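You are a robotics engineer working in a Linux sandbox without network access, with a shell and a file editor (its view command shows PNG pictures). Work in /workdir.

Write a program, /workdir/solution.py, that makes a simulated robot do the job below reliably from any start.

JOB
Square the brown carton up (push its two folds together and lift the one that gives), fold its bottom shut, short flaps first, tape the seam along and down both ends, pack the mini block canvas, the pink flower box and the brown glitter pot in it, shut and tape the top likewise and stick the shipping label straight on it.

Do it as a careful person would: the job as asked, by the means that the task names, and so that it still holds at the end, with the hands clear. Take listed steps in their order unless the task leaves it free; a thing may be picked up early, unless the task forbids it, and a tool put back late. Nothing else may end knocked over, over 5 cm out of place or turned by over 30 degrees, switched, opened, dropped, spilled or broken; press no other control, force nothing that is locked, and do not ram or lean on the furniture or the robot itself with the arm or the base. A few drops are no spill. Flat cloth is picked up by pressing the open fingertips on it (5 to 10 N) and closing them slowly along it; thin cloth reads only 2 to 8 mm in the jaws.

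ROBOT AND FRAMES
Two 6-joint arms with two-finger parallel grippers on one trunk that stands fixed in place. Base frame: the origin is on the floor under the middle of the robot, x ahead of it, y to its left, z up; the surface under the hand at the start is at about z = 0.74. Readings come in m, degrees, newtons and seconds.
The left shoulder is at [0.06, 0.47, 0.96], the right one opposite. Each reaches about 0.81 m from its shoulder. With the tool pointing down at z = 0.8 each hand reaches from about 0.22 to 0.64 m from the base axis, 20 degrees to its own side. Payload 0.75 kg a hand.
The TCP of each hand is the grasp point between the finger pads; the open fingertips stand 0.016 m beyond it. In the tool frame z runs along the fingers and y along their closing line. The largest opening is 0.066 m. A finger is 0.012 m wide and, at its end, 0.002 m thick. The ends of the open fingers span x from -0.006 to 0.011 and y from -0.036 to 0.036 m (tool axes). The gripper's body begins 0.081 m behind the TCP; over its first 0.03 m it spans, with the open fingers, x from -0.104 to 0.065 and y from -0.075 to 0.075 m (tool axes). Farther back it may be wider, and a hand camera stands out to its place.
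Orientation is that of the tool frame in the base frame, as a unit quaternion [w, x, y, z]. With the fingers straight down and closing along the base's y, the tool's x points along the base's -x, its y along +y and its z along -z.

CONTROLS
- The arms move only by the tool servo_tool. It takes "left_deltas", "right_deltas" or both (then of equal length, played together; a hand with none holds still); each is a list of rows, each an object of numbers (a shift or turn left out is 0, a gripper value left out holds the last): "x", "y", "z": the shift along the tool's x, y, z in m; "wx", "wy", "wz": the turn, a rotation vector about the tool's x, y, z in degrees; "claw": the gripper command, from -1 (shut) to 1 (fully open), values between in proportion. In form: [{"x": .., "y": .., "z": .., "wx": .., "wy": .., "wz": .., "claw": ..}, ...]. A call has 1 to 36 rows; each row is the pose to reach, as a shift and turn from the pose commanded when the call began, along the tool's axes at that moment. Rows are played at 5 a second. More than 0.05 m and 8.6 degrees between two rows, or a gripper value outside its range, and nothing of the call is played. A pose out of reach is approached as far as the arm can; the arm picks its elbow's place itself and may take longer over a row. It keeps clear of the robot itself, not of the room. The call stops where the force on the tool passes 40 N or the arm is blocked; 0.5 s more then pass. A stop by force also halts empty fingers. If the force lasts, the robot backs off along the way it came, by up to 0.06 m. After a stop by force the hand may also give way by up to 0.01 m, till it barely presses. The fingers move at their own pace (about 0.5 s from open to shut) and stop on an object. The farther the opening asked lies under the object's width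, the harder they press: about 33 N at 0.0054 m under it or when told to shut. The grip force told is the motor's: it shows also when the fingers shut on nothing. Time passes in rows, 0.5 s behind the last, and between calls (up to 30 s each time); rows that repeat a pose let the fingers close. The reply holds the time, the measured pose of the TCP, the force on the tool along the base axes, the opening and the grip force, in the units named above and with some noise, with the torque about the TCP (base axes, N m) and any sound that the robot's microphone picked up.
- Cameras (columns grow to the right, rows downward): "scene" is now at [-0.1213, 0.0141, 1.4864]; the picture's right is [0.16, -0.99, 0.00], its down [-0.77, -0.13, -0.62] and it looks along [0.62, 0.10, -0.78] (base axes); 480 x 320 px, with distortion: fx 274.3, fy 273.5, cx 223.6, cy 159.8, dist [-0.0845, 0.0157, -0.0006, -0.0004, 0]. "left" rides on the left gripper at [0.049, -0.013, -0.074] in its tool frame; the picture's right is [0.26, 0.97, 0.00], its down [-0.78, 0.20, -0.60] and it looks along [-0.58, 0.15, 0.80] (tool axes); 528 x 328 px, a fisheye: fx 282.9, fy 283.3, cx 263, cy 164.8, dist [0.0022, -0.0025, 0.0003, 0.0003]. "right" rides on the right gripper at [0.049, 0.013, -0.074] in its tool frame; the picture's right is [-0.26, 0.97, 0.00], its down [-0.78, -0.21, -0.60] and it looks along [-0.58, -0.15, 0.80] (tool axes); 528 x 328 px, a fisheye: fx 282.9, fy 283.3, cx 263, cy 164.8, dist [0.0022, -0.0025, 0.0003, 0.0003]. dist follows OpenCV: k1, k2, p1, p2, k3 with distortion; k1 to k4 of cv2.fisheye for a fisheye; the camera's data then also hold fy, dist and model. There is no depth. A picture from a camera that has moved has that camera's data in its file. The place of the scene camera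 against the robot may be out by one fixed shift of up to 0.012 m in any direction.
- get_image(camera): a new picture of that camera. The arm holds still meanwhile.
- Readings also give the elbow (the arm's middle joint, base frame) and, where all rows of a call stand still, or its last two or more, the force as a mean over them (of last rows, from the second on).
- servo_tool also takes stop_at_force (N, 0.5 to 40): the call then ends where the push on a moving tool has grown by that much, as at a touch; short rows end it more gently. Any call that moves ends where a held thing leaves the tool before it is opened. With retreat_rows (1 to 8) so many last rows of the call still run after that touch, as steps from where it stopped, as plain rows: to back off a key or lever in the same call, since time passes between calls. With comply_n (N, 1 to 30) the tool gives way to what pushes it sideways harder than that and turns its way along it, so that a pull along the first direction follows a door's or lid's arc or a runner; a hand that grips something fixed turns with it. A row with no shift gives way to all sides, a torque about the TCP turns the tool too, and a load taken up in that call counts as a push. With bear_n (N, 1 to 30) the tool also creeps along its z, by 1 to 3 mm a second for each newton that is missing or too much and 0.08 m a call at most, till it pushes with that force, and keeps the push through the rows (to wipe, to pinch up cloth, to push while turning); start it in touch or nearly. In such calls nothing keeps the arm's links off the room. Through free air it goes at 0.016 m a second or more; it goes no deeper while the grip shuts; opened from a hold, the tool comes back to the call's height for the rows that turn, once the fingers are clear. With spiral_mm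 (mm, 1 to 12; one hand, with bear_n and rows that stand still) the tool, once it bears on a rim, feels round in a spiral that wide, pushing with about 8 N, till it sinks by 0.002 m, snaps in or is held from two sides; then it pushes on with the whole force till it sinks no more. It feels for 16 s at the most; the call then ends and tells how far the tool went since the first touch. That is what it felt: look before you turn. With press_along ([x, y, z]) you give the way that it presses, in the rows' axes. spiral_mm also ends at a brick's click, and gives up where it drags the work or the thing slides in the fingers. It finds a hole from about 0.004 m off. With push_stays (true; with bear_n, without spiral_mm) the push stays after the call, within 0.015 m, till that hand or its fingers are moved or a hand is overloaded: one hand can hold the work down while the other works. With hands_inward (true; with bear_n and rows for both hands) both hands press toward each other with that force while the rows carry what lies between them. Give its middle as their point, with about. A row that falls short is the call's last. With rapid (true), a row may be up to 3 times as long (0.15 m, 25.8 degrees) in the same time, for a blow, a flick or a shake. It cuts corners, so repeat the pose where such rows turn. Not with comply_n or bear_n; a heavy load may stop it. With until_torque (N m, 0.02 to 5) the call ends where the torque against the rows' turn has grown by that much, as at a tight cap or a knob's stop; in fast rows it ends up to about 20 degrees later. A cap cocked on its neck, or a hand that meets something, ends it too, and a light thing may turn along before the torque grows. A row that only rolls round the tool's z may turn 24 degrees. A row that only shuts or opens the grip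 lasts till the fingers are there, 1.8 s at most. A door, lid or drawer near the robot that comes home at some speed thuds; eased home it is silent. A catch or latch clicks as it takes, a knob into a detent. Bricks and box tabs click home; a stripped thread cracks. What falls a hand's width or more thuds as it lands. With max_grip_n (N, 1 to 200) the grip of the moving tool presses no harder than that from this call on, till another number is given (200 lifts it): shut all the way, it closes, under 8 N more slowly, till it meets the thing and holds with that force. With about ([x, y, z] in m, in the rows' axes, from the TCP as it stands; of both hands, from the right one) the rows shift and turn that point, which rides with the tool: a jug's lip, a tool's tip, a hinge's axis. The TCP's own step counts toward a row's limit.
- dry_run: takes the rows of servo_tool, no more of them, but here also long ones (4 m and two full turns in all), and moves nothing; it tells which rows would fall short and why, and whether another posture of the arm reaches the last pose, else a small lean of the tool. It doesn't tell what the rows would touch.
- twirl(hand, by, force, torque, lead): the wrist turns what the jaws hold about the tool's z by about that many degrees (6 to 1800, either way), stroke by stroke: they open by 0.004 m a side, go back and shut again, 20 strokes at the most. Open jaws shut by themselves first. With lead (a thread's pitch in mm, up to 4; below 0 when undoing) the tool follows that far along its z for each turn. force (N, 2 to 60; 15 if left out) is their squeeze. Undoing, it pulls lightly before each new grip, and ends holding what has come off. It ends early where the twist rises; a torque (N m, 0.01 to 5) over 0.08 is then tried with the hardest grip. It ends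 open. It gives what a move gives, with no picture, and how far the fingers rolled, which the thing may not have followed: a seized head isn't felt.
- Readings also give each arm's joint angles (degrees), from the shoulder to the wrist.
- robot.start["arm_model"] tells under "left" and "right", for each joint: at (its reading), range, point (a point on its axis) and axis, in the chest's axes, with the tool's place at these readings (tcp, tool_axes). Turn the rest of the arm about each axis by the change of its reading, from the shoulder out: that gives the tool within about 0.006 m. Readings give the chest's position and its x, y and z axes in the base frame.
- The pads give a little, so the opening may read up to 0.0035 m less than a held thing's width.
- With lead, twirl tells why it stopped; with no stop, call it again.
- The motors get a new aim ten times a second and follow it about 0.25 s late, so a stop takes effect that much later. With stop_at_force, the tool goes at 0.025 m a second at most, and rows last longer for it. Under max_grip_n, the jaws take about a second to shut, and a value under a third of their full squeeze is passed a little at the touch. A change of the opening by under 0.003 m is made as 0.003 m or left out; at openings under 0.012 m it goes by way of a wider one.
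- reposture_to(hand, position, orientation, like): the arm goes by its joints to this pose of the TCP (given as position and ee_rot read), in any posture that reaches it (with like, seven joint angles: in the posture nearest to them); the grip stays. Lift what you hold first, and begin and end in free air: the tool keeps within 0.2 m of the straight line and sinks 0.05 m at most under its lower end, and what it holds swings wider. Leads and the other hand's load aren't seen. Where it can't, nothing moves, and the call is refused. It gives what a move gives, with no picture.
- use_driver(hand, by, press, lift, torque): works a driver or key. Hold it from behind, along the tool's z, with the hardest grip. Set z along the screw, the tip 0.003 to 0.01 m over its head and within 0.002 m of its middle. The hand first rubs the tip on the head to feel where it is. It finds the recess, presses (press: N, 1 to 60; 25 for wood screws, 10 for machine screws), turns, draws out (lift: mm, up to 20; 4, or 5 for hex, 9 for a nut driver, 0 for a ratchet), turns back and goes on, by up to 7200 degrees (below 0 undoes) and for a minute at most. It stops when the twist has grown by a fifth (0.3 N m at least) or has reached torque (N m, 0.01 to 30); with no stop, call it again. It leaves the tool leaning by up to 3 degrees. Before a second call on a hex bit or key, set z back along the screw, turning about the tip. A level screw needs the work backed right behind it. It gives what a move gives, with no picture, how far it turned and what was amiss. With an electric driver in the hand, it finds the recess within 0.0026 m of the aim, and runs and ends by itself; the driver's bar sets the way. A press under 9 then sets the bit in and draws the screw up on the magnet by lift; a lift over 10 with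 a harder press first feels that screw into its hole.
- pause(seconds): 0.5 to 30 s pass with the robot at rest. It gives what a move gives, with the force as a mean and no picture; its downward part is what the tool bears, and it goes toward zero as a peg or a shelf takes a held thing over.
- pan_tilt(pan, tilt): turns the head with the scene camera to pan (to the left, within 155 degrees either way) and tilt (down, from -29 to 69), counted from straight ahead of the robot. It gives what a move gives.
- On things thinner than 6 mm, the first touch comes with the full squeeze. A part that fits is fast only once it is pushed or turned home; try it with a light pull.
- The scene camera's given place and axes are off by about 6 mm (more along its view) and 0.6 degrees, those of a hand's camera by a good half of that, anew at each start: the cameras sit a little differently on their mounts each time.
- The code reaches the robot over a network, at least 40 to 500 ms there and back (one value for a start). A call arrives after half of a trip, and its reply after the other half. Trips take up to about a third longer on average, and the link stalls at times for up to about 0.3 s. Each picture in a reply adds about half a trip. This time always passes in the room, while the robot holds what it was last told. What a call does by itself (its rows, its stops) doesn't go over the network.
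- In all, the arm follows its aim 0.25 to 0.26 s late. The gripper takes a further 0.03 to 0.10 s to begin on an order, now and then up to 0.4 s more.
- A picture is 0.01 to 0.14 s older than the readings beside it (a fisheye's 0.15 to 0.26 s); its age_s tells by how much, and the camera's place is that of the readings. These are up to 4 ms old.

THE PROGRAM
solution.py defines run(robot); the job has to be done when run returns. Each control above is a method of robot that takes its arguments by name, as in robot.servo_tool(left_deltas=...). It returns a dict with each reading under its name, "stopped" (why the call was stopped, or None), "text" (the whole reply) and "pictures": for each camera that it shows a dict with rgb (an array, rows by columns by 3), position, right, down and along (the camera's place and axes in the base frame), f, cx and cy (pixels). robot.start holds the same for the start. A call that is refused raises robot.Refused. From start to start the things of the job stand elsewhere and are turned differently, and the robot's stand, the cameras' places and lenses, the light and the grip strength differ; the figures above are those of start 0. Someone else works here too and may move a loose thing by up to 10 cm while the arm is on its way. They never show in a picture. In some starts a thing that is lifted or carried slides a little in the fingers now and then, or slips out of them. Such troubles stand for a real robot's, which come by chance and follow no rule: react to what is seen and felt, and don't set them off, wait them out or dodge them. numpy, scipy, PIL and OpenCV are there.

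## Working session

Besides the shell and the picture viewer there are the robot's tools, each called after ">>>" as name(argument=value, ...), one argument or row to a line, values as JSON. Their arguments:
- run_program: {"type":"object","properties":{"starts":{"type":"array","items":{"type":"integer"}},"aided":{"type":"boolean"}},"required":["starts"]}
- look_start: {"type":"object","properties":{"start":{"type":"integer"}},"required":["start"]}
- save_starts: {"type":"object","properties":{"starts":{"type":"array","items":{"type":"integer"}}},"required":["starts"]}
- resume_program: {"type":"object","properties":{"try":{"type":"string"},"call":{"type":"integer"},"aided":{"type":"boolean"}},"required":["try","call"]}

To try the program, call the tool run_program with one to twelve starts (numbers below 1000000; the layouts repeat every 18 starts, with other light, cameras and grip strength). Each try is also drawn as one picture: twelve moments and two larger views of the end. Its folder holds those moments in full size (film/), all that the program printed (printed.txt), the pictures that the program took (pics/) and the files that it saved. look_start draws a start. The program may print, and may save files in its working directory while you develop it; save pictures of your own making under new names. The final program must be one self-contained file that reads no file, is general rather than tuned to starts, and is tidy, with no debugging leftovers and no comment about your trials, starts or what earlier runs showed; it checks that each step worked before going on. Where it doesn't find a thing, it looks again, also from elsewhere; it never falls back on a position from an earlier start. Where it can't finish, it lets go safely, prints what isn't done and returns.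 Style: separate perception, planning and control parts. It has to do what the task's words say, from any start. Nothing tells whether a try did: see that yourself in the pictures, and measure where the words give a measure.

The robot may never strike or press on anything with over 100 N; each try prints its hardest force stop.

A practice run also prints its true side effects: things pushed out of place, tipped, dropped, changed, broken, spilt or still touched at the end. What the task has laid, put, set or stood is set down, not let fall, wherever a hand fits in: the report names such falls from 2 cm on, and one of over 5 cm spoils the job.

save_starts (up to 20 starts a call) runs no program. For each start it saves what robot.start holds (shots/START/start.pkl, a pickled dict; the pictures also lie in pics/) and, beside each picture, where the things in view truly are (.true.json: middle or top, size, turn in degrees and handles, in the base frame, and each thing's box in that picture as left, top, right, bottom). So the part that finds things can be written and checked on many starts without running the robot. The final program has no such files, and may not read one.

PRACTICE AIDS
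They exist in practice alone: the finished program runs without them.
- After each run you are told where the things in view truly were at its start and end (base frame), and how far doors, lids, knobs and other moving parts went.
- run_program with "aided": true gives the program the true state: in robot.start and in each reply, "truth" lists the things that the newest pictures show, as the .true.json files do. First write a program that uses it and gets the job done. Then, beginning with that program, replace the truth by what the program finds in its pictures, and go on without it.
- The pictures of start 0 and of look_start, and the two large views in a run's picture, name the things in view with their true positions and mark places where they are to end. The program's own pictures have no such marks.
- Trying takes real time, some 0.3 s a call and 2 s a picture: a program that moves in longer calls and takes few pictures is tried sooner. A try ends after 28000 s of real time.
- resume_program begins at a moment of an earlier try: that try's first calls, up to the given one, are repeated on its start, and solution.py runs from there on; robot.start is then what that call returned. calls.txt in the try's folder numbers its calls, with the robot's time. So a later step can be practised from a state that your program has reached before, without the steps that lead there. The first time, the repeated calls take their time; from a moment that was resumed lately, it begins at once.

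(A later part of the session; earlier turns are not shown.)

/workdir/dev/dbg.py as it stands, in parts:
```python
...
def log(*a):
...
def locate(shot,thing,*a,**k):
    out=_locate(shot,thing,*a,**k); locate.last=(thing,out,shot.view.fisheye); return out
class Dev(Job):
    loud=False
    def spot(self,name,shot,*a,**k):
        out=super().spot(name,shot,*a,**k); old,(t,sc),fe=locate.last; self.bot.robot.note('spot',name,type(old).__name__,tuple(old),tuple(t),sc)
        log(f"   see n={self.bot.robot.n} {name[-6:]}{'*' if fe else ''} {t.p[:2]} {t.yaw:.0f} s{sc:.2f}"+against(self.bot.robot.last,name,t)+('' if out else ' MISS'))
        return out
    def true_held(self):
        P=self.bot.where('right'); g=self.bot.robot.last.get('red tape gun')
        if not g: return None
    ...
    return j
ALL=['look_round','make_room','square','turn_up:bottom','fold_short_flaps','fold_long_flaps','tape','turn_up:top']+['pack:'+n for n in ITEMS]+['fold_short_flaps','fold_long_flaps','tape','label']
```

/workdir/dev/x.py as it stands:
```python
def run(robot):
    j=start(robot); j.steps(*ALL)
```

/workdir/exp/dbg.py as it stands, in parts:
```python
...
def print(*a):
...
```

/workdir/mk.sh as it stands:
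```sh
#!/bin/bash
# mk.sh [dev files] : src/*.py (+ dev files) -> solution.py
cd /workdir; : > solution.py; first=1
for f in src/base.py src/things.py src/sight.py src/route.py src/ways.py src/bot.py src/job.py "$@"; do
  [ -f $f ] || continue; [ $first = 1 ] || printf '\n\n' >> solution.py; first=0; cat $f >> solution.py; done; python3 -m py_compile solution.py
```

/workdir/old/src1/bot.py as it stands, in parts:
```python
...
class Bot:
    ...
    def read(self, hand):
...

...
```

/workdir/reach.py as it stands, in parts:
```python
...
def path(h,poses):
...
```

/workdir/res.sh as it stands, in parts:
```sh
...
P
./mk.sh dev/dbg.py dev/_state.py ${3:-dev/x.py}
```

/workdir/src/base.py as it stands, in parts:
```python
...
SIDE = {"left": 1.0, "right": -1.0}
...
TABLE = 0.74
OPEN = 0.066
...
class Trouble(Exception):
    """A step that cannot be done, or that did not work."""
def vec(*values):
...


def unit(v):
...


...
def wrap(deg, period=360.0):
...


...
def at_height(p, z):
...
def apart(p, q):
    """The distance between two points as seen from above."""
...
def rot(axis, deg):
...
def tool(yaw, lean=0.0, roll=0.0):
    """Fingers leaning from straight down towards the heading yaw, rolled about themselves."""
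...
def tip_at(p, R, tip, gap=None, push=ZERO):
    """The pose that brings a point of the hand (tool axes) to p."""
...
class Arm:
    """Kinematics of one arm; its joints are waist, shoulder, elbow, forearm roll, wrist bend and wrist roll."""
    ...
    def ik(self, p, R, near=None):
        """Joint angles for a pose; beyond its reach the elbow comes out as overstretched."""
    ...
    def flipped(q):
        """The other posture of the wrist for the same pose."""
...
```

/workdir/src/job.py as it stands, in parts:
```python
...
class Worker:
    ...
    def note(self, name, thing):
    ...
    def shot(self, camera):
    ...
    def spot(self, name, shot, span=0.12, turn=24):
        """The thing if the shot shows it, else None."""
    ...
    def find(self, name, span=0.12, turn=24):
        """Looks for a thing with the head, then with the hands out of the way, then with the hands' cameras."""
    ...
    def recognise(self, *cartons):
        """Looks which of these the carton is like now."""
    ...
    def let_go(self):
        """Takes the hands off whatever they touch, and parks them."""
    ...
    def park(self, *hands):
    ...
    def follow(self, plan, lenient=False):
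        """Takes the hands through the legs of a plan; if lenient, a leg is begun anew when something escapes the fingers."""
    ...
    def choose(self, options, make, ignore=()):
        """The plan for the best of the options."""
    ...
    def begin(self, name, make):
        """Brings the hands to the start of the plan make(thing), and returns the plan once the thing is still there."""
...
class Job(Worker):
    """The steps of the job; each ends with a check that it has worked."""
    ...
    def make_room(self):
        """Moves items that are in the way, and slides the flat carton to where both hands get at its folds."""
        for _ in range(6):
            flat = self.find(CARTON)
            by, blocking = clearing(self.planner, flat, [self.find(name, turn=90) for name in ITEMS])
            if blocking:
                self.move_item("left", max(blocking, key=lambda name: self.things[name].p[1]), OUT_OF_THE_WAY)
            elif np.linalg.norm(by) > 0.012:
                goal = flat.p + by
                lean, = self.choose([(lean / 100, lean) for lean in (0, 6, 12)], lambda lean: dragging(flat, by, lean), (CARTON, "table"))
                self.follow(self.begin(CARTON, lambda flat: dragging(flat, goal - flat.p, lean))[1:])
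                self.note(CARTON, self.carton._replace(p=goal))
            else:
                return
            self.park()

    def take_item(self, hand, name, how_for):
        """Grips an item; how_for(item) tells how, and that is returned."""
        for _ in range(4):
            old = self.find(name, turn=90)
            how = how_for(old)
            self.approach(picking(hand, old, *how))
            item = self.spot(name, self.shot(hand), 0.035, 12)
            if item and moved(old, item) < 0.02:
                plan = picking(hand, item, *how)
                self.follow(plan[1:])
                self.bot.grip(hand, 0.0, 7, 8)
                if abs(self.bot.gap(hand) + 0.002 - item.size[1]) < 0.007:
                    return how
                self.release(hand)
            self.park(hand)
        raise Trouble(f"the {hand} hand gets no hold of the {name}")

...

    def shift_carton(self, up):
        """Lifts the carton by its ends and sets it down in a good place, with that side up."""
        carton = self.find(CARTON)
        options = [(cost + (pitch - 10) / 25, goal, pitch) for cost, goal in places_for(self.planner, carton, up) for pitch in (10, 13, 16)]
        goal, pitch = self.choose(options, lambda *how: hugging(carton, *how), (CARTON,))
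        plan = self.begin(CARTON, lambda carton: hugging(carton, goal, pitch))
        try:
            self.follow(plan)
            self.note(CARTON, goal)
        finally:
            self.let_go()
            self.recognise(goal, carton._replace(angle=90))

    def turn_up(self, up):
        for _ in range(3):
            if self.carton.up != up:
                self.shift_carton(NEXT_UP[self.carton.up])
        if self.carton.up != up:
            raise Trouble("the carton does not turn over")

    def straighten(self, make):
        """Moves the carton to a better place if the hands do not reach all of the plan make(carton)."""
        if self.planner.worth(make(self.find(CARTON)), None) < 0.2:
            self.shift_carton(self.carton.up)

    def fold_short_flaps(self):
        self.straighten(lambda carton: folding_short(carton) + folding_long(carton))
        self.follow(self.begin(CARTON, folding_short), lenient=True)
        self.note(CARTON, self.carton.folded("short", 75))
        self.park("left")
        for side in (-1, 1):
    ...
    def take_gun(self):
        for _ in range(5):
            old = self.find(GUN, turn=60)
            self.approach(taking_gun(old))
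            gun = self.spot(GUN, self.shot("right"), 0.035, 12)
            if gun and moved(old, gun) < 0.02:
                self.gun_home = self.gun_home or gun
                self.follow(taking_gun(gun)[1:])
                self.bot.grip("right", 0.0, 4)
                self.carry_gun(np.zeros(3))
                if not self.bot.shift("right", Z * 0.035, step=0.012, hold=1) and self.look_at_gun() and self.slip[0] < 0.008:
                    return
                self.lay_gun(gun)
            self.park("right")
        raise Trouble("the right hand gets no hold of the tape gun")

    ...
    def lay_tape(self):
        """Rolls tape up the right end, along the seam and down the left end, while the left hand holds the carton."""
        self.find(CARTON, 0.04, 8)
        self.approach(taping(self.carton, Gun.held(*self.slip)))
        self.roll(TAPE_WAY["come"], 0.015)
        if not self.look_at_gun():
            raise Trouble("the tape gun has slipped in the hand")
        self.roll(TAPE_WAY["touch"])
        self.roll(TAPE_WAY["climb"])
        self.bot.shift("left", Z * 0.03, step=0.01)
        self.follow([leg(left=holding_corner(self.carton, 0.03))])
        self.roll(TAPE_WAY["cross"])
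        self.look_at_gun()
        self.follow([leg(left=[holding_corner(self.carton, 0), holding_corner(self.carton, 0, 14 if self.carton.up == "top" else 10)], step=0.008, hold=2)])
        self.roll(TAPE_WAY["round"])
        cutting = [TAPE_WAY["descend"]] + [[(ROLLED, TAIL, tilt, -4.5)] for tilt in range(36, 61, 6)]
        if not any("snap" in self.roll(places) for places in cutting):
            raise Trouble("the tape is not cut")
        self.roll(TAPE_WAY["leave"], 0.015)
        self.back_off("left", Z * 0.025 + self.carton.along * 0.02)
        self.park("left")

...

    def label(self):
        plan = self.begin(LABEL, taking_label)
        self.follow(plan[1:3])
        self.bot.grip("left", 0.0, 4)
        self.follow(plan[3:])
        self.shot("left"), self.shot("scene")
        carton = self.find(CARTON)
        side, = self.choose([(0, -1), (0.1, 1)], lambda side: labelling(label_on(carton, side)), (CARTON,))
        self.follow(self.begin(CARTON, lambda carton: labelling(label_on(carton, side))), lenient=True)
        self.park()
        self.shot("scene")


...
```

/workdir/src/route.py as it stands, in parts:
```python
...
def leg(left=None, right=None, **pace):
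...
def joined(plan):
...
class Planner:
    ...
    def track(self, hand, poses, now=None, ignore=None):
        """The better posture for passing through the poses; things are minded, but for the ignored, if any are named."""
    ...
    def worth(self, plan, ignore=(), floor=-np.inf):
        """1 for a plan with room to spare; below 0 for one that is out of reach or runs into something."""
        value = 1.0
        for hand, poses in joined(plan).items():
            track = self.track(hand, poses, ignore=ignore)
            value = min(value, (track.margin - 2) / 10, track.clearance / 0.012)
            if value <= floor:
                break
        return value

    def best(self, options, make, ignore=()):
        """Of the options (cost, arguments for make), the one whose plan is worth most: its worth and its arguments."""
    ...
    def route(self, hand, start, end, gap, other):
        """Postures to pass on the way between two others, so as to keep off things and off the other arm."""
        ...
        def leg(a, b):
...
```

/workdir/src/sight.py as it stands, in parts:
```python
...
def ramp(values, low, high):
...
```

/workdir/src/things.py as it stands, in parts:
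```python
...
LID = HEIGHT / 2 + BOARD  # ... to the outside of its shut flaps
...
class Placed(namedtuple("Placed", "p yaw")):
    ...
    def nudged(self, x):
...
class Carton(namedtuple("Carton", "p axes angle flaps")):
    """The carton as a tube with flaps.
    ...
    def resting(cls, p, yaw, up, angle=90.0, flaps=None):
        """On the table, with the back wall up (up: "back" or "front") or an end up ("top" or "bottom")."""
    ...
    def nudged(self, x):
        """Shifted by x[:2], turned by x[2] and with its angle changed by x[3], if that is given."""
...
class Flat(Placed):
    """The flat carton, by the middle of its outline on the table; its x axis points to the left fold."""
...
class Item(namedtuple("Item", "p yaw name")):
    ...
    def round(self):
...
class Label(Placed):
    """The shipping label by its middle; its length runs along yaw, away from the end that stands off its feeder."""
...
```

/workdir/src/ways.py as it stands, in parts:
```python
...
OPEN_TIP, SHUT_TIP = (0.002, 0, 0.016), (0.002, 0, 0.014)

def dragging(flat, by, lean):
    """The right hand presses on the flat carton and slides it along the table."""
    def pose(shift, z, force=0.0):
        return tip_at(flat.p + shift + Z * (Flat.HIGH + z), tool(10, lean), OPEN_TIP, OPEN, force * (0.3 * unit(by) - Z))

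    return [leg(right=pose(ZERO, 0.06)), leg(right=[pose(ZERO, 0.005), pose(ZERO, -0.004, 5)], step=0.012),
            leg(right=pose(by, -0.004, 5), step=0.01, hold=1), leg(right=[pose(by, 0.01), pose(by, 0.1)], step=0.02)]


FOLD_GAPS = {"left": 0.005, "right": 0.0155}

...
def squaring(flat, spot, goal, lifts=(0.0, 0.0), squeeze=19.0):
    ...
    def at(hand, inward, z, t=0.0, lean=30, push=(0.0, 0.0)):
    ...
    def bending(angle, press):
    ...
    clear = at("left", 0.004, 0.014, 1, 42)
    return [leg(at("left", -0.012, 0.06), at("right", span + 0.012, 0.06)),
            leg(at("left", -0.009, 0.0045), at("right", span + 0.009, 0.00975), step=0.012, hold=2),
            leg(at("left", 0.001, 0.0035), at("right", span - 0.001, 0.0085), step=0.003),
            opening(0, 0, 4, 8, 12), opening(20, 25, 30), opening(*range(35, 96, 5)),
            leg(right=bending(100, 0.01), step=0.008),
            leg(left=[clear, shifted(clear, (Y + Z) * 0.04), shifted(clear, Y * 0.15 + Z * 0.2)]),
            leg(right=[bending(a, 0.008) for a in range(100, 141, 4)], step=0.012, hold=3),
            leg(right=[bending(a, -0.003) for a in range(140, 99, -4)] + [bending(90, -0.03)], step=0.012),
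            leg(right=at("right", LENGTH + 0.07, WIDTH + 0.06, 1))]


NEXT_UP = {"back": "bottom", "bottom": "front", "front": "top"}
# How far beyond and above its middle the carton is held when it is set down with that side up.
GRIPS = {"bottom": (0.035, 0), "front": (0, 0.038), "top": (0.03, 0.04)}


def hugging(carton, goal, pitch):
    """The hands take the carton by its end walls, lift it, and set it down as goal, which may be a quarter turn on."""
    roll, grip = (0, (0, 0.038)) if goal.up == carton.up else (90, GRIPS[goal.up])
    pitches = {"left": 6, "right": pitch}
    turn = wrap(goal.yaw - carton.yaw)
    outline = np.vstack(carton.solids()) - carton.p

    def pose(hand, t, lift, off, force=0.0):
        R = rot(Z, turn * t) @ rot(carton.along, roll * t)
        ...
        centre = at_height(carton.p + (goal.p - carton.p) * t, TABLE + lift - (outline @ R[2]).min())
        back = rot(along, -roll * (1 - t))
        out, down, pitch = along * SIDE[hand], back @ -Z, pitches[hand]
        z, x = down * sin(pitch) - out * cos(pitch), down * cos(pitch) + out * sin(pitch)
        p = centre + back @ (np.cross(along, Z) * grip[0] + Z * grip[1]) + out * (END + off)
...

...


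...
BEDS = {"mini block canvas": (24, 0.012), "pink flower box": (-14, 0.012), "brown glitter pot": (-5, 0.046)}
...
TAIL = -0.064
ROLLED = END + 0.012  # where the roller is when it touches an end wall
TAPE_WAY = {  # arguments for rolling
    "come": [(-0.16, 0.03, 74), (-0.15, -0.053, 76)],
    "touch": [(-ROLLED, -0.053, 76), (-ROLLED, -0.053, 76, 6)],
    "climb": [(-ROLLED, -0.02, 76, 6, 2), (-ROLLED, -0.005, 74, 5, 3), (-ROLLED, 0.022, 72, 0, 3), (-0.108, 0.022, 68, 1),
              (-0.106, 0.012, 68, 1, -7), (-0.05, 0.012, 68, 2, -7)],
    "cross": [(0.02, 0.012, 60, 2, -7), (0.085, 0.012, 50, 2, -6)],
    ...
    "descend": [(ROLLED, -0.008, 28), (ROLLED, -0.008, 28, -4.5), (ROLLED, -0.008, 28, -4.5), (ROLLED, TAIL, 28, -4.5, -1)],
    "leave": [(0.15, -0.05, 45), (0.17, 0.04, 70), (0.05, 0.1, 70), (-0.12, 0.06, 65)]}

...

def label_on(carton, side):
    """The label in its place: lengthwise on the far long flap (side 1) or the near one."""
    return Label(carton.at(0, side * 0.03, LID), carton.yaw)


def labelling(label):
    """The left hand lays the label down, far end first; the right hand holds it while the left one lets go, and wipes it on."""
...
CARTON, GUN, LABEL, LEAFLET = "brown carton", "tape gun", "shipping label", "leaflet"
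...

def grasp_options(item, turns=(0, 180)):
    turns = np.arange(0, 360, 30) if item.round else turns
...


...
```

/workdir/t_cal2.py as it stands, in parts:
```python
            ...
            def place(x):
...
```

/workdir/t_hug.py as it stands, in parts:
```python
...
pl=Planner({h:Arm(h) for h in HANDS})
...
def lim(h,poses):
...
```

```bash
cd /workdir && python3 - <<'P'
w=open('src/ways.py').read()
w=w.replace('''        back = rot(along, -roll * (1 - t))
        out, down, pitch = along * SIDE[hand], back @ -Z, pitches[hand]
''','''        back = rot(along, -roll * (1 - t))
        out, down, pitch = along * SIDE[hand], rot(along, skews[hand]) @ back @ -Z, pitches[hand]
''').replace('def hugging(carton, goal, pitch):','def hugging(carton, goal, pitch, skew=0):').replace('''    pitches = {"left": 6, "right": pitch}
''','''    pitches, skews = {"left": 6, "right": pitch}, {"left": 0, "right": skew}
''')
open('src/ways.py','w').write(w)
P
./mk.sh; python3 - <<'P'
import sys; sys.path.insert(0,'/workdir')
from t_hug import *
for up,nx,fl,yaws,gy in (('back','bottom',opn,(75,90,105),(112,)),('bottom','front',shut,(100,108,117,125),(98,)),('front','top',shut,(90,104),(105,115))):
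    for yaw in yaws:
        c=Carton.resting(vec(.4,-.185,0),yaw,up,90,fl)
        for g in gy:
            goal=Carton.resting(vec(.42 if nx=='front' else .385,-.19,0),g,nx,90,fl)
            print(up,yaw,g,'| R',*[lim('right',joined(hugging(c,goal,10,p))['right'])+' |' for p in (0,10,20,30,40)])
P
```

```text
back 75 112 | R 1 j4 -104 @0.97 | -0 j4 -105 @0.97 | -2 j4 -107 @0.97 | -4 j4 -109 @0.97 | -6 j4 -111 @0.97 |
back 90 112 | R 1 j4 -104 @0.97 | -0 j4 -105 @0.97 | -2 j4 -107 @0.97 | -4 j4 -109 @0.97 | -6 j4 -111 @0.97 |
back 105 112 | R 1 j4 -104 @0.97 | -0 j4 -105 @0.97 | -2 j4 -107 @0.97 | -4 j4 -109 @0.97 | -6 j4 -111 @0.97 |
bottom 100 98 | R 9 j4 -96 @0.00 | 10 j4 -95 @0.00 | 9 j4 -96 @0.97 | 7 j4 -98 @0.97 | 6 j4 -99 @0.97 |
bottom 108 98 | R 4 j4 -101 @0.00 | 5 j4 -100 @0.00 | 6 j4 -99 @0.00 | 7 j4 -98 @0.00 | 6 j4 -99 @0.97 |
bottom 117 98 | R -2 j4 -107 @0.00 | -1 j4 -106 @0.00 | -0 j4 -105 @0.00 | 0 j4 -105 @0.00 | 1 j4 -104 @0.00 |
bottom 125 98 | R -8 j4 -113 @0.00 | -7 j4 -112 @0.00 | -6 j4 -111 @0.00 | -6 j4 -111 @0.00 | -6 j4 -111 @0.00 |
front 90 105 | R 8 j4 -97 @0.97 | 7 j4 -98 @0.97 | 6 j4 -99 @0.97 | 4 j4 -101 @0.97 | 2 j4 -103 @0.97 |
front 90 115 | R 0 j4 -105 @0.97 | -1 j4 -106 @0.97 | -3 j4 -108 @0.97 | -5 j4 -110 @0.97 | -7 j4 -112 @0.97 |
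front 104 105 | R 7 j4 -98 @0.00 | 7 j4 -98 @0.97 | 6 j4 -99 @0.97 | 4 j4 -101 @0.97 | 2 j4 -103 @0.97 |
front 104 115 | R 0 j4 -105 @0.97 | -1 j4 -106 @0.97 | -3 j4 -108 @0.97 | -5 j4 -110 @0.97 | -7 j4 -112 @0.97 |
```

```bash
cd /workdir && python3 - <<'P'
import sys; sys.path.insert(0,'/workdir')
from t_hug import *
a=Arm('right')
for up,nx,fl,yaw,g in (('back','bottom',opn,90,112),('bottom','front',shut,117,98)):
    c=Carton.resting(vec(.4,-.185,0),yaw,up,90,fl); goal=Carton.resting(vec(.4,-.19,0),g,nx,90,fl)
    P=joined(hugging(c,goal,10,0))['right']
    for k in (0,3,5,8,11,14,len(P)-1):
        q=a.ik(*P[k][:2]); 
        if q[4]<0: q=a.flipped(q)
        print(k,np.round(q),np.round(a.flipped(q)[3:]))
    for sk in (-45,-30,-20,-10):
        print(sk,lim('right',joined(hugging(c,goal,10,sk))['right']))
P
```

```text
0 [-15.  34. 128.  85.  92. 108.] [-95. -92. -72.]
3 [ -7.  40. 128.  93.  89. 102.] [-87. -89. -78.]
5 [ -7.  36. 129.  93.  89. 105.] [-87. -89. -75.]
8 [ -6.  28. 117.  83.  89. 154.] [-97. -89. -26.]
11 [  -4.   33.  100.   75.   93. -165.] [-105.  -93.   15.]
14 [  -1.   47.   82.   68.  101. -133.] [-112. -101.   47.]
18 [  -5.   49.   77.   66.  105. -131.] [-114. -105.   49.]
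-45 4 j4 -101 @0.97
-30 4 j4 -101 @0.97
-20 3 j4 -102 @0.97
-10 2 j4 -103 @0.97
0 [-10.  44.  96.  69. 107. 127.] [-111. -107.  -53.]
3 [ -5.  46. 102.  71. 102. 121.] [-109. -102.  -59.]
5 [ -5.  42. 103.  72. 102. 123.] [-108. -102.  -57.]
8 [ -6.  30. 110.  73.  97. 157.] [-107.  -97.  -23.]
11 [  -6.   28.  113.   73.   93. -172.] [-107.  -93.    8.]
14 [  -6.   35.  111.   73.   89. -148.] [-107.  -89.   32.]
18 [ -11.   36.  109.   69.   92. -147.] [-111.  -92.   33.]
-45 12 j5 163 @0.97
-30 -5 j5 180 @0.97
-20 -4 j4 -109 @0.00
-10 -3 j4 -108 @0.00
```

```bash
cd /workdir && python3 - <<'P'
import sys; sys.path.insert(0,'/workdir')
from t_hug import *
c=Carton.resting(vec(.4,-.185,0),117,'bottom',90,shut); goal=Carton.resting(vec(.42,-.19,0),98,'front',90,shut)
print([lim('right',joined(hugging(c,goal,p,-90))['right']) for p in (6,10,16)])
for up,yaw in (('bottom',112),('top',112),('top',130),('top',90)):
    print(up,yaw,'  y=',np.arange(-.29,-.08,.04))
    for x in (.29,.34,.39,.44,.49):
        row=[]
        for y in np.arange(-.29,-.08,.04):
            c=Carton.resting(vec(x,y,0),yaw,up,90,opn if up=='bottom' else shut); goal=Carton.resting(vec(.39,-.19,0),112,up,90,c.flaps)
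            W=joined(hugging(c,goal,10)); W2=joined(hugging(c,goal,16))
            l=pl.track('left',W['left'],ignore=()); r=max(pl.track('right',w['right'],ignore=()) [1:] for w in (W,W2))
            row.append(f'{l.margin:4.0f}{r[0]:4.0f}{min(l.clearance,r[1])*1000:5.0f} |')
        print(x,*row)
P
```

```text
['9 j4 117 @0.00', '6 j4 120 @0.00', '3 j4 123 @0.00']
bottom 112   y= [-0.29 -0.25 -0.21 -0.17 -0.13 -0.09]
0.29   27  18   32 |   32  22   32 |   34  24   32 |   34  24   32 |   34  24   32 |   33  24   32 |
0.34   25  16   41 |   30  20   41 |   34  24   41 |   34  24   41 |   34  24   41 |   34  24   41 |
0.39   22  13   79 |   27  17   79 |   32  21   79 |   34  24   79 |   34  24   79 |   34  24   79 |
0.44   18   9   79 |   24  14   79 |   29  18   79 |   33  21   79 |   34  24   79 |   34  24   79 |
0.49   13   4   79 |   19   9   79 |   24  13   79 |   29  15   79 |   32  15   79 |   34  15   79 |
top 112   y= [-0.29 -0.25 -0.21 -0.17 -0.13 -0.09]
0.29   16  16  -29 |   20  16  -29 |   22  17  -29 |   22  18  -29 |   22  20  -29 |   22  21  -29 |
0.34   14  22   -6 |   19  22   -6 |   22  23   -6 |   22  23   -6 |   22  23   -6 |   22  23   -6 |
0.39   12  19   24 |   16  22   24 |   20  23   24 |   22  23   24 |   22  23   24 |   22  23   24 |
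0.44    8  13   24 |   13  15   24 |   18  16   24 |   21  16   24 |   22  16   24 |   22  16   24 |
0.49    3   2   24 |    9   5   24 |   14   6   24 |   18   7   24 |   21   7   24 |   22   6   24 |
top 130   y= [-0.29 -0.25 -0.21 -0.17 -0.13 -0.09]
0.29   10  15  -46 |   16  18  -46 |   21  21  -46 |   22  23  -46 |   22  23  -46 |   22  22  -46 |
0.34   10   9  -40 |   15  12  -40 |   20  15  -40 |   22  17  -40 |   22  17  -40 |   22  15  -40 |
0.39    8   2   -6 |   14   5   -6 |   19   9   -6 |   22   8   -6 |   22   7   -6 |   22   6   -6 |
0.44    5 -28   -1 |   12 -21   -1 |   17 -18   -1 |   21 -18   -1 |   22 -22   -1 |   22 -29   -1 |
0.49    2 -97   24 |    9 -90   24 |   14 -87   24 |   19 -88   24 |   22 -92   24 |   22 -99   24 |
top 90   y= [-0.29 -0.25 -0.21 -0.17 -0.13 -0.09]
0.29   13   6   15 |   18   8   15 |   21   8   15 |   22   8   15 |   22   8   15 |   22   8   15 |
0.34    9  12   24 |   14  11   24 |   18  10   24 |   22  10   24 |   22  10   24 |   22  11   24 |
0.39    4  19   24 |   10  18   24 |   14  18   24 |   18  18   24 |   21  18   24 |   22  18   24 |
0.44   -4  23   61 |    4  23   24 |    9  23   24 |   13  23   24 |   16  23   24 |   19  23   24 |
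0.49  -28  23   61 |   -7  23   61 |    1  23   24 |    7  23   24 |   11  23   24 |   14  23   24 |
```

```bash
cd /workdir
python3 - <<'P'
w=open('src/ways.py').read()
a=w.index('def dragging('); b=w.index('FOLD_GAPS =')
w=w[:a]+'''def dragging(thing, top, goal, lean):
    """The right hand presses on top of the flat or lying carton and slides it along the table."""
    def pose(place, z, force=0.0):
        push = force * (0.3 * unit(goal.p - thing.p) - Z)
        return tip_at(at_height(place.p, top + z), tool(place.yaw - 80, lean), OPEN_TIP, OPEN, push)

    return [leg(right=pose(thing, 0.06)), leg(right=[pose(thing, 0.005), pose(thing, -0.004, 5)], step=0.012),
            leg(right=pose(goal, -0.004, 5), step=0.01, hold=1), leg(right=[pose(goal, 0.01), pose(goal, 0.1)], step=0.02)]


'''+w[b:]
w=w.replace('''            leg(right=[bending(a, -0.003) for a in range(140, 99, -4)] + [bending(90, -0.03)], step=0.012),
''','''            leg(right=[bending(a, 0.005 * ramp(a, 85, 115)) for a in range(140, 87, -4)] + [bending(85, -0.03)], step=0.008),
''')
w=w.replace('''def hugging(carton, goal, pitch, skew=0):
    """The hands take the carton by its end walls, lift it, and set it down as goal, which may be a quarter turn on."""
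    roll, grip = (0, (0, 0.038)) if goal.up == carton.up else (90, GRIPS[goal.up])
    pitches, skews = {"left": 6, "right": pitch}, {"left": 0, "right": skew}
''','''def hugging(carton, goal, left_pitch, right_pitch, skew=0):
    """The hands take the carton by its end walls, lift it, and set it down as goal, which may be a quarter turn on.

    At the end their fingers lie side by side, pitched down; the right hand's are rolled by skew.
    """
    roll, grip = (0, (0, 0.038)) if goal.up == carton.up else (90, GRIPS[goal.up])
    pitches, skews = {"left": left_pitch, "right": right_pitch}, {"left": 0, "right": skew}
''')
w=w.replace('"front": (0, 0.038), "top"','"front": (0, 0.033), "top"')
w=w.replace('''    "leave": [(0.15''','''    "cut": [(ROLLED, TAIL, tilt, -force) for tilt, force in ((36, 5), (42, 6), (48, 7), (52, 8), (56, 9))],
    "leave": [(0.15''')
w=w.replace('''def label_on(carton, side):
    """The label in its place: lengthwise on the far long flap (side 1) or the near one."""
    return Label(carton.at(0, side * 0.03, LID), carton.yaw)''','''def label_on(carton):
    """The label in its place, lengthwise on the near long flap."""
    return Label(carton.at(0, -0.03, LID), carton.yaw)''')
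w=w.replace('''def grasp_options(''','''def best_hug(planner, carton, up):
    """How best to set the carton down with that side up: the worth, and the arguments for hugging."""
    lefts = (6, 14) if up == carton.up else (6,)
    rights = [(pitch, skew) for pitch in (10, 13, 16) for skew in (0, -90)[:1 + (up == "front")]]
    options = [(cost + (left + right - 16) / 25, goal, left, right, skew)
               for cost, goal in places_for(planner, carton, up) for left in lefts for right, skew in rights]
    return planner.best(options, lambda *how: hugging(carton, *how), (CARTON,))


def grasp_options(''')
open('src/ways.py','w').write(w)

r=open('src/route.py').read()
r=r.replace("value = min(value, (track.margin - 2) / 10, track.clearance / 0.012)","value = min(value, (track.margin - 2) / 10, (track.margin - 2) / 3, track.clearance / 0.012)")
open('src/route.py','w').write(r)

j=open('src/job.py').read()
j=j.replace('''                goal = flat.p + by
                lean, = self.choose([(lean / 100, lean) for lean in (0, 6, 12)], lambda lean: dragging(flat, by, lean), (CARTON, "table"))
                self.follow(self.begin(CARTON, lambda flat: dragging(flat, goal - flat.p, lean))[1:])
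                self.note(CARTON, self.carton._replace(p=goal))
''','''                self.drag_carton(flat.nudged((*by[:2], 0)), TABLE + Flat.HIGH)
''')
j=j.replace('''    def take_item(self''','''    def drag_carton(self, goal, top):
        def make(carton, lean):
            return dragging(carton, top, goal, lean)

        lean, = self.choose([(lean / 100, lean) for lean in (0, 6, 12)], lambda lean: make(self.carton, lean), (CARTON, "table"))
        self.follow(self.begin(CARTON, lambda carton: make(carton, lean))[1:])
        self.note(CARTON, goal)

    def take_item(self''')
a=j.index('    def shift_carton('); b=j.index('    def straighten(')
j=j[:a]+'''    def shift_carton(self, up):
        """Lifts the carton by its ends and sets it down in a good place, with that side up.

        If the hands cannot turn it over from where it is, they only bring it to a better place.
        """
        carton = self.find(CARTON)
        value, (goal, *how) = best_hug(self.planner, carton, up)
        if value < 0 and up != carton.up and apart(carton.p, goal.p) > 0.04:
            if carton.up in ("top", "bottom"):
                return self.shift_carton(carton.up)
            self.drag_carton(Carton.resting(goal.p + X * 0.015, 92, carton.up, carton.angle, carton.flaps), 2 * carton.p[2] - TABLE)
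            return self.park()
        if value < -0.5:
            raise Trouble("the hands have no room or no reach to lift the carton")
        plan = self.begin(CARTON, lambda carton: hugging(carton, goal, *how))
        try:
            self.follow(plan)
            self.note(CARTON, goal)
        finally:
            self.let_go()
            self.recognise(goal, carton._replace(angle=90))

    def turn_up(self, up):
        for _ in range(5):
            if self.carton.up != up:
                self.shift_carton(NEXT_UP[self.carton.up])
        if self.carton.up != up:
            raise Trouble("the carton does not turn over")

'''+j[b:]
j=j.replace('''        cutting = [TAPE_WAY["descend"]] + [[(ROLLED, TAIL, tilt, -4.5)] for tilt in range(36, 61, 6)]
        if not any("snap" in self.roll(places) for places in cutting):''','''        if not any("snap" in self.roll(places) for places in [TAPE_WAY["descend"]] + [[place] for place in TAPE_WAY["cut"]]):''')
a=j.index('    def label(self):')
j=j[:a]+'''    def take_label(self):
        plan = self.begin(LABEL, taking_label)
        self.follow(plan[1:3])
        self.bot.grip("left", 0.0, 4)
        self.follow(plan[3:], lenient=True)
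        self.shot("left")
        if locate(self.shot("scene"), self.things[LABEL], 0.02, 8)[1] > 0.3:
            raise Trouble("the label is still on its feeder")

    def stick_label(self):
        self.follow(self.begin(CARTON, lambda carton: labelling(label_on(carton))), lenient=True)
        self.park()
        carton = self.find(CARTON)
        self.note(LABEL, label_on(carton))
        label = self.spot(LABEL, self.shot("scene"), 0.04, 20)
        if not label or abs(wrap(label.yaw - carton.yaw)) > 6:
            raise Trouble("the label is not seen straight on the carton")


def run(robot):
    job = Job(robot)
'''
j=j.replace('''        self.shot("right")
        self.park("right")
''','''        self.note(name, self.things[name]._replace(p=carton.at(-0.004, 0, BEDS[name][1] - LID), yaw=carton.yaw))
        self.spot(name, self.shot("right"), 0.06, 24)
        self.planner.things.pop(name)
        self.park("right")
''')
open('src/job.py','w').write(j)
d=open('dev/dbg.py').read()
d=d.replace("'tape','label']","'tape','take_label','stick_label']")
d=d.replace("class Dev(Job):",'''_best_hug=best_hug
def best_hug(pl,c,up):
    t0=time.time(); v,a=_best_hug(pl,c,up); log('   hug',round(v,2),a[0].p[:2],round(a[0].yaw),a[1:],f'{time.time()-t0:.0f}s'); return v,a
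class Dev(Job):''')
open('dev/dbg.py','w').write(d)
P
./mk.sh dev/dbg.py dev/x.py; grep -n "def places_for" -A6 src/ways.py
```

```text
357:def places_for(planner, carton, up):
358-    """Where the carton may be set down with that side up, each with a cost: the less, the better it can be taped there."""
359-    cartons = [Carton.resting(vec(x, y, 0), yaw, up, 90, carton.flaps) for x, y, yaw in (LYING_PLACES if up == "front" else STANDS)]
360-    return [(k / 200 + (0 if up == "front" else min(1 - planner.worth(sealing(place), None), 0.6 if up != carton.up else 9)), place)
361-            for k, place in enumerate(cartons)]
362-
363-
```

>>> run_program(
  starts=[0,1,2],
  aided=true,
)

```text
start 0: the program ran to its end; ended at 277 s after 152 calls; force stops 0; side effects: order carton left is still touched; order carton left bottom is still touched; picture: runs/081_start0/film.png
truly, at the start (base frame, m): brown carton middle [0.422, -0.118, 0.742], turned -86.0 degrees; mini block canvas middle [0.333, 0.07, 0.757], turned -72.0 degrees; brown carton inside top [0.373, -0.122, 0.823], turned -86.0 degrees; pink flower box middle [0.364, 0.203, 0.757], turned -141.0 degrees; brown glitter pot middle [0.497, 0.037, 0.76], turned -92.0 degrees; shipping label middle [0.49, 0.184, 0.815], turned -94.0 degrees; label feeder middle [0.516, 0.182, 0.777], turned -94.0 degrees; brown carton back bottom flap middle [0.339, -0.285, 0.751], turned to 0.0 degrees (shut 90.0, open 0.0); brown carton left bottom flap middle [0.328, -0.095, 0.748], turned to 0.0 degrees (shut 90.0, open 0.0); brown carton back wall middle [0.435, -0.278, 0.751], turned to 178.0 degrees (shut 90.0, open 0.0); brown carton left wall middle [0.42, -0.088, 0.748], turned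 to 2.0 degrees (shut 90.0, open 0.0); brown carton front bottom flap middle [0.326, -0.125, 0.742], turned to 0.0 degrees (shut 90.0, open 0.0); brown carton back top flap middle [0.531, -0.27, 0.751], turned to 0.0 degrees (shut 90.0, open 0.0); brown carton left top flap middle [0.512, -0.081, 0.748], turned to 0.0 degrees (shut 90.0, open 0.0); brown carton front top flap middle [0.518, -0.111, 0.742], turned to 0.0 degrees (shut 90.0, open 0.0); carton leaflet middle [0.728, -0.132, 0.873], turned -94.0 degrees
truly, at the end (base frame, m): brown carton middle [0.306, -0.214, 0.876], turned -69.0 degrees; mini block canvas middle [0.385, 0.317, 0.757], turned 70.0 degrees; brown carton inside top [0.382, -0.184, 0.926], turned -69.0 degrees; pink flower box middle [0.364, 0.203, 0.757], turned -141.0 degrees; brown glitter pot middle [0.497, 0.037, 0.76], turned -92.0 degrees; shipping label middle [0.49, 0.184, 0.815], turned -94.0 degrees; brown carton left bottom flap middle [0.349, -0.101, 0.892], turned to 153.3 degrees (shut 90.0, open 0.0); brown carton left wall middle [0.343, -0.083, 0.876], turned to 87.6 degrees (shut 90.0, open 0.0); brown carton left top flap middle [0.343, -0.083, 0.784], turned to 0.0 degrees (shut 90.0, open 0.0); brown carton back wall middle [0.461, -0.161, 0.876], turned to 92.4 degrees (shut 90.0, open 0.0); brown carton back bottom flap middle [0.461, -0.161, 0.973], turned to -0.1 degrees (shut 90.0, open 0.0); brown carton front bottom flap middle [0.306, -0.214, 0.973], turned to 0.4 degrees (shut 90.0, open 0.0); brown carton right bottom flap middle [0.411, -0.254, 0.922], turned to 98.3 degrees (shut 90.0, open 0.0); brown carton back top flap middle [0.46, -0.161, 0.78], turned to 0.8 degrees (shut 90.0, open 0.0); brown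 carton front top flap middle [0.306, -0.214, 0.78], turned to 0.6 degrees (shut 90.0, open 0.0); brown carton right wall middle [0.424, -0.292, 0.876], turned to 87.6 degrees (shut 90.0, open 0.0)
truly, parts that move: brown carton back bottom flap turns from 90 (shut) to 0 (open) degrees: 0 at the start, -0.1 to 0 on the way, -0.1 at the end; brown carton left bottom flap turns from 90 (shut) to 0 (open) degrees: 0 at the start, 0 to 153.9 on the way, 153.3 at the end; brown carton back wall turns from 90 (shut) to 0 (open) degrees: 178 at the start, 45 to 178 on the way, 92.4 at the end; brown carton left wall turns from 90 (shut) to 0 (open) degrees: 2 at the start, 2 to 135 on the way, 87.6 at the end; brown carton front bottom flap turns from 90 (shut) to 0 (open) degrees: 0 at the start, 0 to 0.9 on the way, 0.4 at the end; brown carton back top flap turns from 90 (shut) to 0 (open) degrees: 0 at the start, 0 to 0.8 on the way, 0.8 at the end; brown carton left top flap turns from 90 (shut) to 0 (open) degrees: 0 at the start, 0 to 0 on the way, 0 at the end; brown carton front top flap turns from 90 (shut) to 0 (open) degrees: 0 at the start, 0 to 0.8 on the way, 0.6 at the end
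TROUBLE fold_short_flaps a hand was stopped (stopped in row 7 (right hand): the held thing left the tool; the commanded pose is now the measured one)

start 1: the program ran to its end; ended at 287 s after 181 calls; force stops 0; side effects: none; picture: runs/081_start1/film.png
truly, at the start (base frame, m): brown carton middle [0.413, -0.122, 0.742], turned -94.0 degrees; mini block canvas middle [0.299, 0.066, 0.757], turned -100.0 degrees; brown carton inside top [0.364, -0.119, 0.823], turned -94.0 degrees; pink flower box middle [0.326, 0.215, 0.757], turned 162.0 degrees; brown glitter pot middle [0.41, 0.093, 0.76], turned -62.0 degrees; shipping label middle [0.556, 0.093, 0.815], turned -69.0 degrees; brown carton left bottom flap middle [0.323, -0.086, 0.748], turned to 0.0 degrees (shut 90.0, open 0.0); brown carton front bottom flap middle [0.317, -0.116, 0.742], turned to 0.0 degrees (shut 90.0, open 0.0); brown carton left wall middle [0.415, -0.092, 0.748], turned to 2.0 degrees (shut 90.0, open 0.0); label feeder middle [0.58, 0.102, 0.777], turned -69.0 degrees; brown carton back bottom flap middle [0.306, -0.275, 0.751], turned to 0.0 degrees (shut 90.0, open 0.0); brown carton back wall middle [0.402, -0.282, 0.751], turned to 178.0 degrees (shut 90.0, open 0.0); brown carton left top flap middle [0.507, -0.099, 0.748], turned to 0.0 degrees (shut 90.0, open 0.0); brown carton front top flap middle [0.509, -0.129, 0.742], turned to 0.0 degrees (shut 90.0, open 0.0); brown carton back top flap middle [0.498, -0.288, 0.751], turned to 0.0 degrees (shut 90.0, open 0.0); carton leaflet middle [0.667, -0.206, 0.873], turned -90.0 degrees
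truly, at the end (base frame, m): brown carton middle [0.414, -0.242, 0.742], turned -102.0 degrees; mini block canvas middle [0.456, 0.24, 0.757], turned 70.0 degrees; pink flower box middle [0.326, 0.215, 0.757], turned 162.0 degrees; brown glitter pot middle [0.416, 0.162, 0.76], turned -82.0 degrees; shipping label middle [0.556, 0.093, 0.815], turned -69.0 degrees; brown carton right wall middle [0.384, -0.383, 0.816], turned to 65.6 degrees (shut 90.0, open 0.0); brown carton right bottom flap middle [0.293, -0.364, 0.816], turned to -0.0 degrees (shut 90.0, open 0.0); brown carton back wall middle [0.4, -0.306, 0.891], turned to 114.4 degrees (shut 90.0, open 0.0); brown carton back bottom flap middle [0.306, -0.286, 0.891], turned to 0.1 degrees (shut 90.0, open 0.0); brown carton right top flap middle [0.474, -0.403, 0.816], turned to -0.0 degrees (shut 90.0, open 0.0); red tape gun middle [0.406, -0.531, 0.769], turned 13.0 degrees; brown carton back top flap middle [0.495, -0.327, 0.891], turned to 0.1 degrees (shut 90.0, open 0.0); brown carton front bottom flap middle [0.32, -0.222, 0.742], turned to 0.5 degrees (shut 90.0, open 0.0); brown carton left wall middle [0.431, -0.165, 0.817], turned to 65.6 degrees (shut 90.0, open 0.0); brown carton left bottom flap middle [0.341, -0.146, 0.817], turned to -0.0 degrees (shut 90.0, open 0.0); label feeder middle [0.58, 0.102, 0.777], turned -69.0 degrees
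truly, parts that move: brown carton left bottom flap turns from 90 (shut) to 0 (open) degrees: 0 at the start, 0 to 0 on the way, -0 at the end; brown carton front bottom flap turns from 90 (shut) to 0 (open) degrees: 0 at the start, 0 to 0.8 on the way, 0.5 at the end; brown carton left wall turns from 90 (shut) to 0 (open) degrees: 2 at the start, 2 to 135 on the way, 65.6 at the end; brown carton back bottom flap turns from 90 (shut) to 0 (open) degrees: 0 at the start, 0 to 0.1 on the way, 0.1 at the end; brown carton back wall turns from 90 (shut) to 0 (open) degrees: 178 at the start, 45 to 178 on the way, 114.4 at the end; brown carton left top flap turns from 90 (shut) to 0 (open) degrees: 0 at the start, 0 to 0.1 on the way, 0.1 at the end; brown carton front top flap turns from 90 (shut) to 0 (open) degrees: 0 at the start, -0.4 to 0.3 on the way, 0.2 at the end; brown carton back top flap turns from 90 (shut) to 0 (open) degrees: 0 at the start, 0 to 0.1 on the way, 0.1 at the end
TROUBLE turn_up the carton does not turn over

start 2: the program ran to its end; ended at 239 s after 138 calls; force stops 0; side effects: order carton right is still touched; order carton right bottom is still touched; picture: runs/081_start2/film.png
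truly, at the start (base frame, m): brown carton middle [0.442, -0.074, 0.742], turned -91.0 degrees; mini block canvas middle [0.443, 0.182, 0.757], turned -56.0 degrees; brown carton inside top [0.392, -0.073, 0.823], turned -91.0 degrees; pink flower box middle [0.431, 0.28, 0.757], turned 92.0 degrees; brown glitter pot middle [0.541, 0.116, 0.76], turned 159.0 degrees; shipping label middle [0.549, 0.256, 0.815], turned -94.0 degrees; brown carton left bottom flap middle [0.35, -0.042, 0.748], turned to 0.0 degrees (shut 90.0, open 0.0); brown carton front bottom flap middle [0.346, -0.072, 0.742], turned to 0.0 degrees (shut 90.0, open 0.0); brown carton left wall middle [0.442, -0.044, 0.748], turned to 2.0 degrees (shut 90.0, open 0.0); brown carton back bottom flap middle [0.342, -0.232, 0.751], turned to 0.0 degrees (shut 90.0, open 0.0); brown carton back wall middle [0.439, -0.234, 0.751], turned to 178.0 degrees (shut 90.0, open 0.0); brown carton left top flap middle [0.535, -0.046, 0.748], turned to 0.0 degrees (shut 90.0, open 0.0); brown carton front top flap middle [0.538, -0.076, 0.742], turned to 0.0 degrees (shut 90.0, open 0.0); brown carton back top flap middle [0.535, -0.236, 0.751], turned to 0.0 degrees (shut 90.0, open 0.0); label feeder middle [0.575, 0.254, 0.777], turned -94.0 degrees; carton leaflet middle [0.715, -0.061, 0.873], turned -95.0 degrees
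truly, at the end (base frame, m): brown carton middle [0.305, -0.231, 0.876], turned -57.0 degrees; mini block canvas middle [0.443, 0.182, 0.757], turned -56.0 degrees; brown carton inside top [0.374, -0.186, 0.926], turned -57.0 degrees; pink flower box middle [0.431, 0.28, 0.757], turned 92.0 degrees; brown glitter pot middle [0.541, 0.116, 0.76], turned 159.0 degrees; shipping label middle [0.549, 0.256, 0.815], turned -94.0 degrees; brown carton right bottom flap middle [0.431, -0.275, 0.889], turned to 165.1 degrees (shut 90.0, open 0.0); brown carton right wall middle [0.436, -0.284, 0.876], turned to 87.4 degrees (shut 90.0, open 0.0); brown carton right top flap middle [0.436, -0.284, 0.784], turned to 0.0 degrees (shut 90.0, open 0.0); brown carton back wall middle [0.446, -0.148, 0.876], turned to 92.6 degrees (shut 90.0, open 0.0); brown carton back bottom flap middle [0.446, -0.148, 0.973], turned to -0.1 degrees (shut 90.0, open 0.0); brown carton front bottom flap middle [0.304, -0.231, 0.973], turned to -0.8 degrees (shut 90.0, open 0.0); brown carton back top flap middle [0.446, -0.148, 0.78], turned to 0.2 degrees (shut 90.0, open 0.0); brown carton left bottom flap middle [0.335, -0.129, 0.938], turned to 75.5 degrees (shut 90.0, open 0.0); brown carton front top flap middle [0.305, -0.23, 0.78], turned to 0.6 degrees (shut 90.0, open 0.0); brown carton left wall middle [0.315, -0.095, 0.876], turned to 87.4 degrees (shut 90.0, open 0.0)
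truly, parts that move: brown carton left bottom flap turns from 90 (shut) to 0 (open) degrees: 0 at the start, 0 to 138.1 on the way, 75.5 at the end; brown carton front bottom flap turns from 90 (shut) to 0 (open) degrees: 0 at the start, -0.8 to 0.6 on the way, -0.8 at the end; brown carton left wall turns from 90 (shut) to 0 (open) degrees: 2 at the start, 2 to 135 on the way, 87.4 at the end; brown carton back bottom flap turns from 90 (shut) to 0 (open) degrees: 0 at the start, -0.1 to 0 on the way, -0.1 at the end; brown carton back wall turns from 90 (shut) to 0 (open) degrees: 178 at the start, 45 to 178 on the way, 92.6 at the end; brown carton left top flap turns from 90 (shut) to 0 (open) degrees: 0 at the start, 0 to 0 on the way, -0 at the end; brown carton front top flap turns from 90 (shut) to 0 (open) degrees: 0 at the start, -0.1 to 0.6 on the way, 0.6 at the end; brown carton back top flap turns from 90 (shut) to 0 (open) degrees: 0 at the start, 0 to 0.6 on the way, 0.2 at the end
TROUBLE fold_short_flaps a hand was stopped (stopped in row 2 (right hand): the held thing left the tool; the commanded pose is now the measured one)
```

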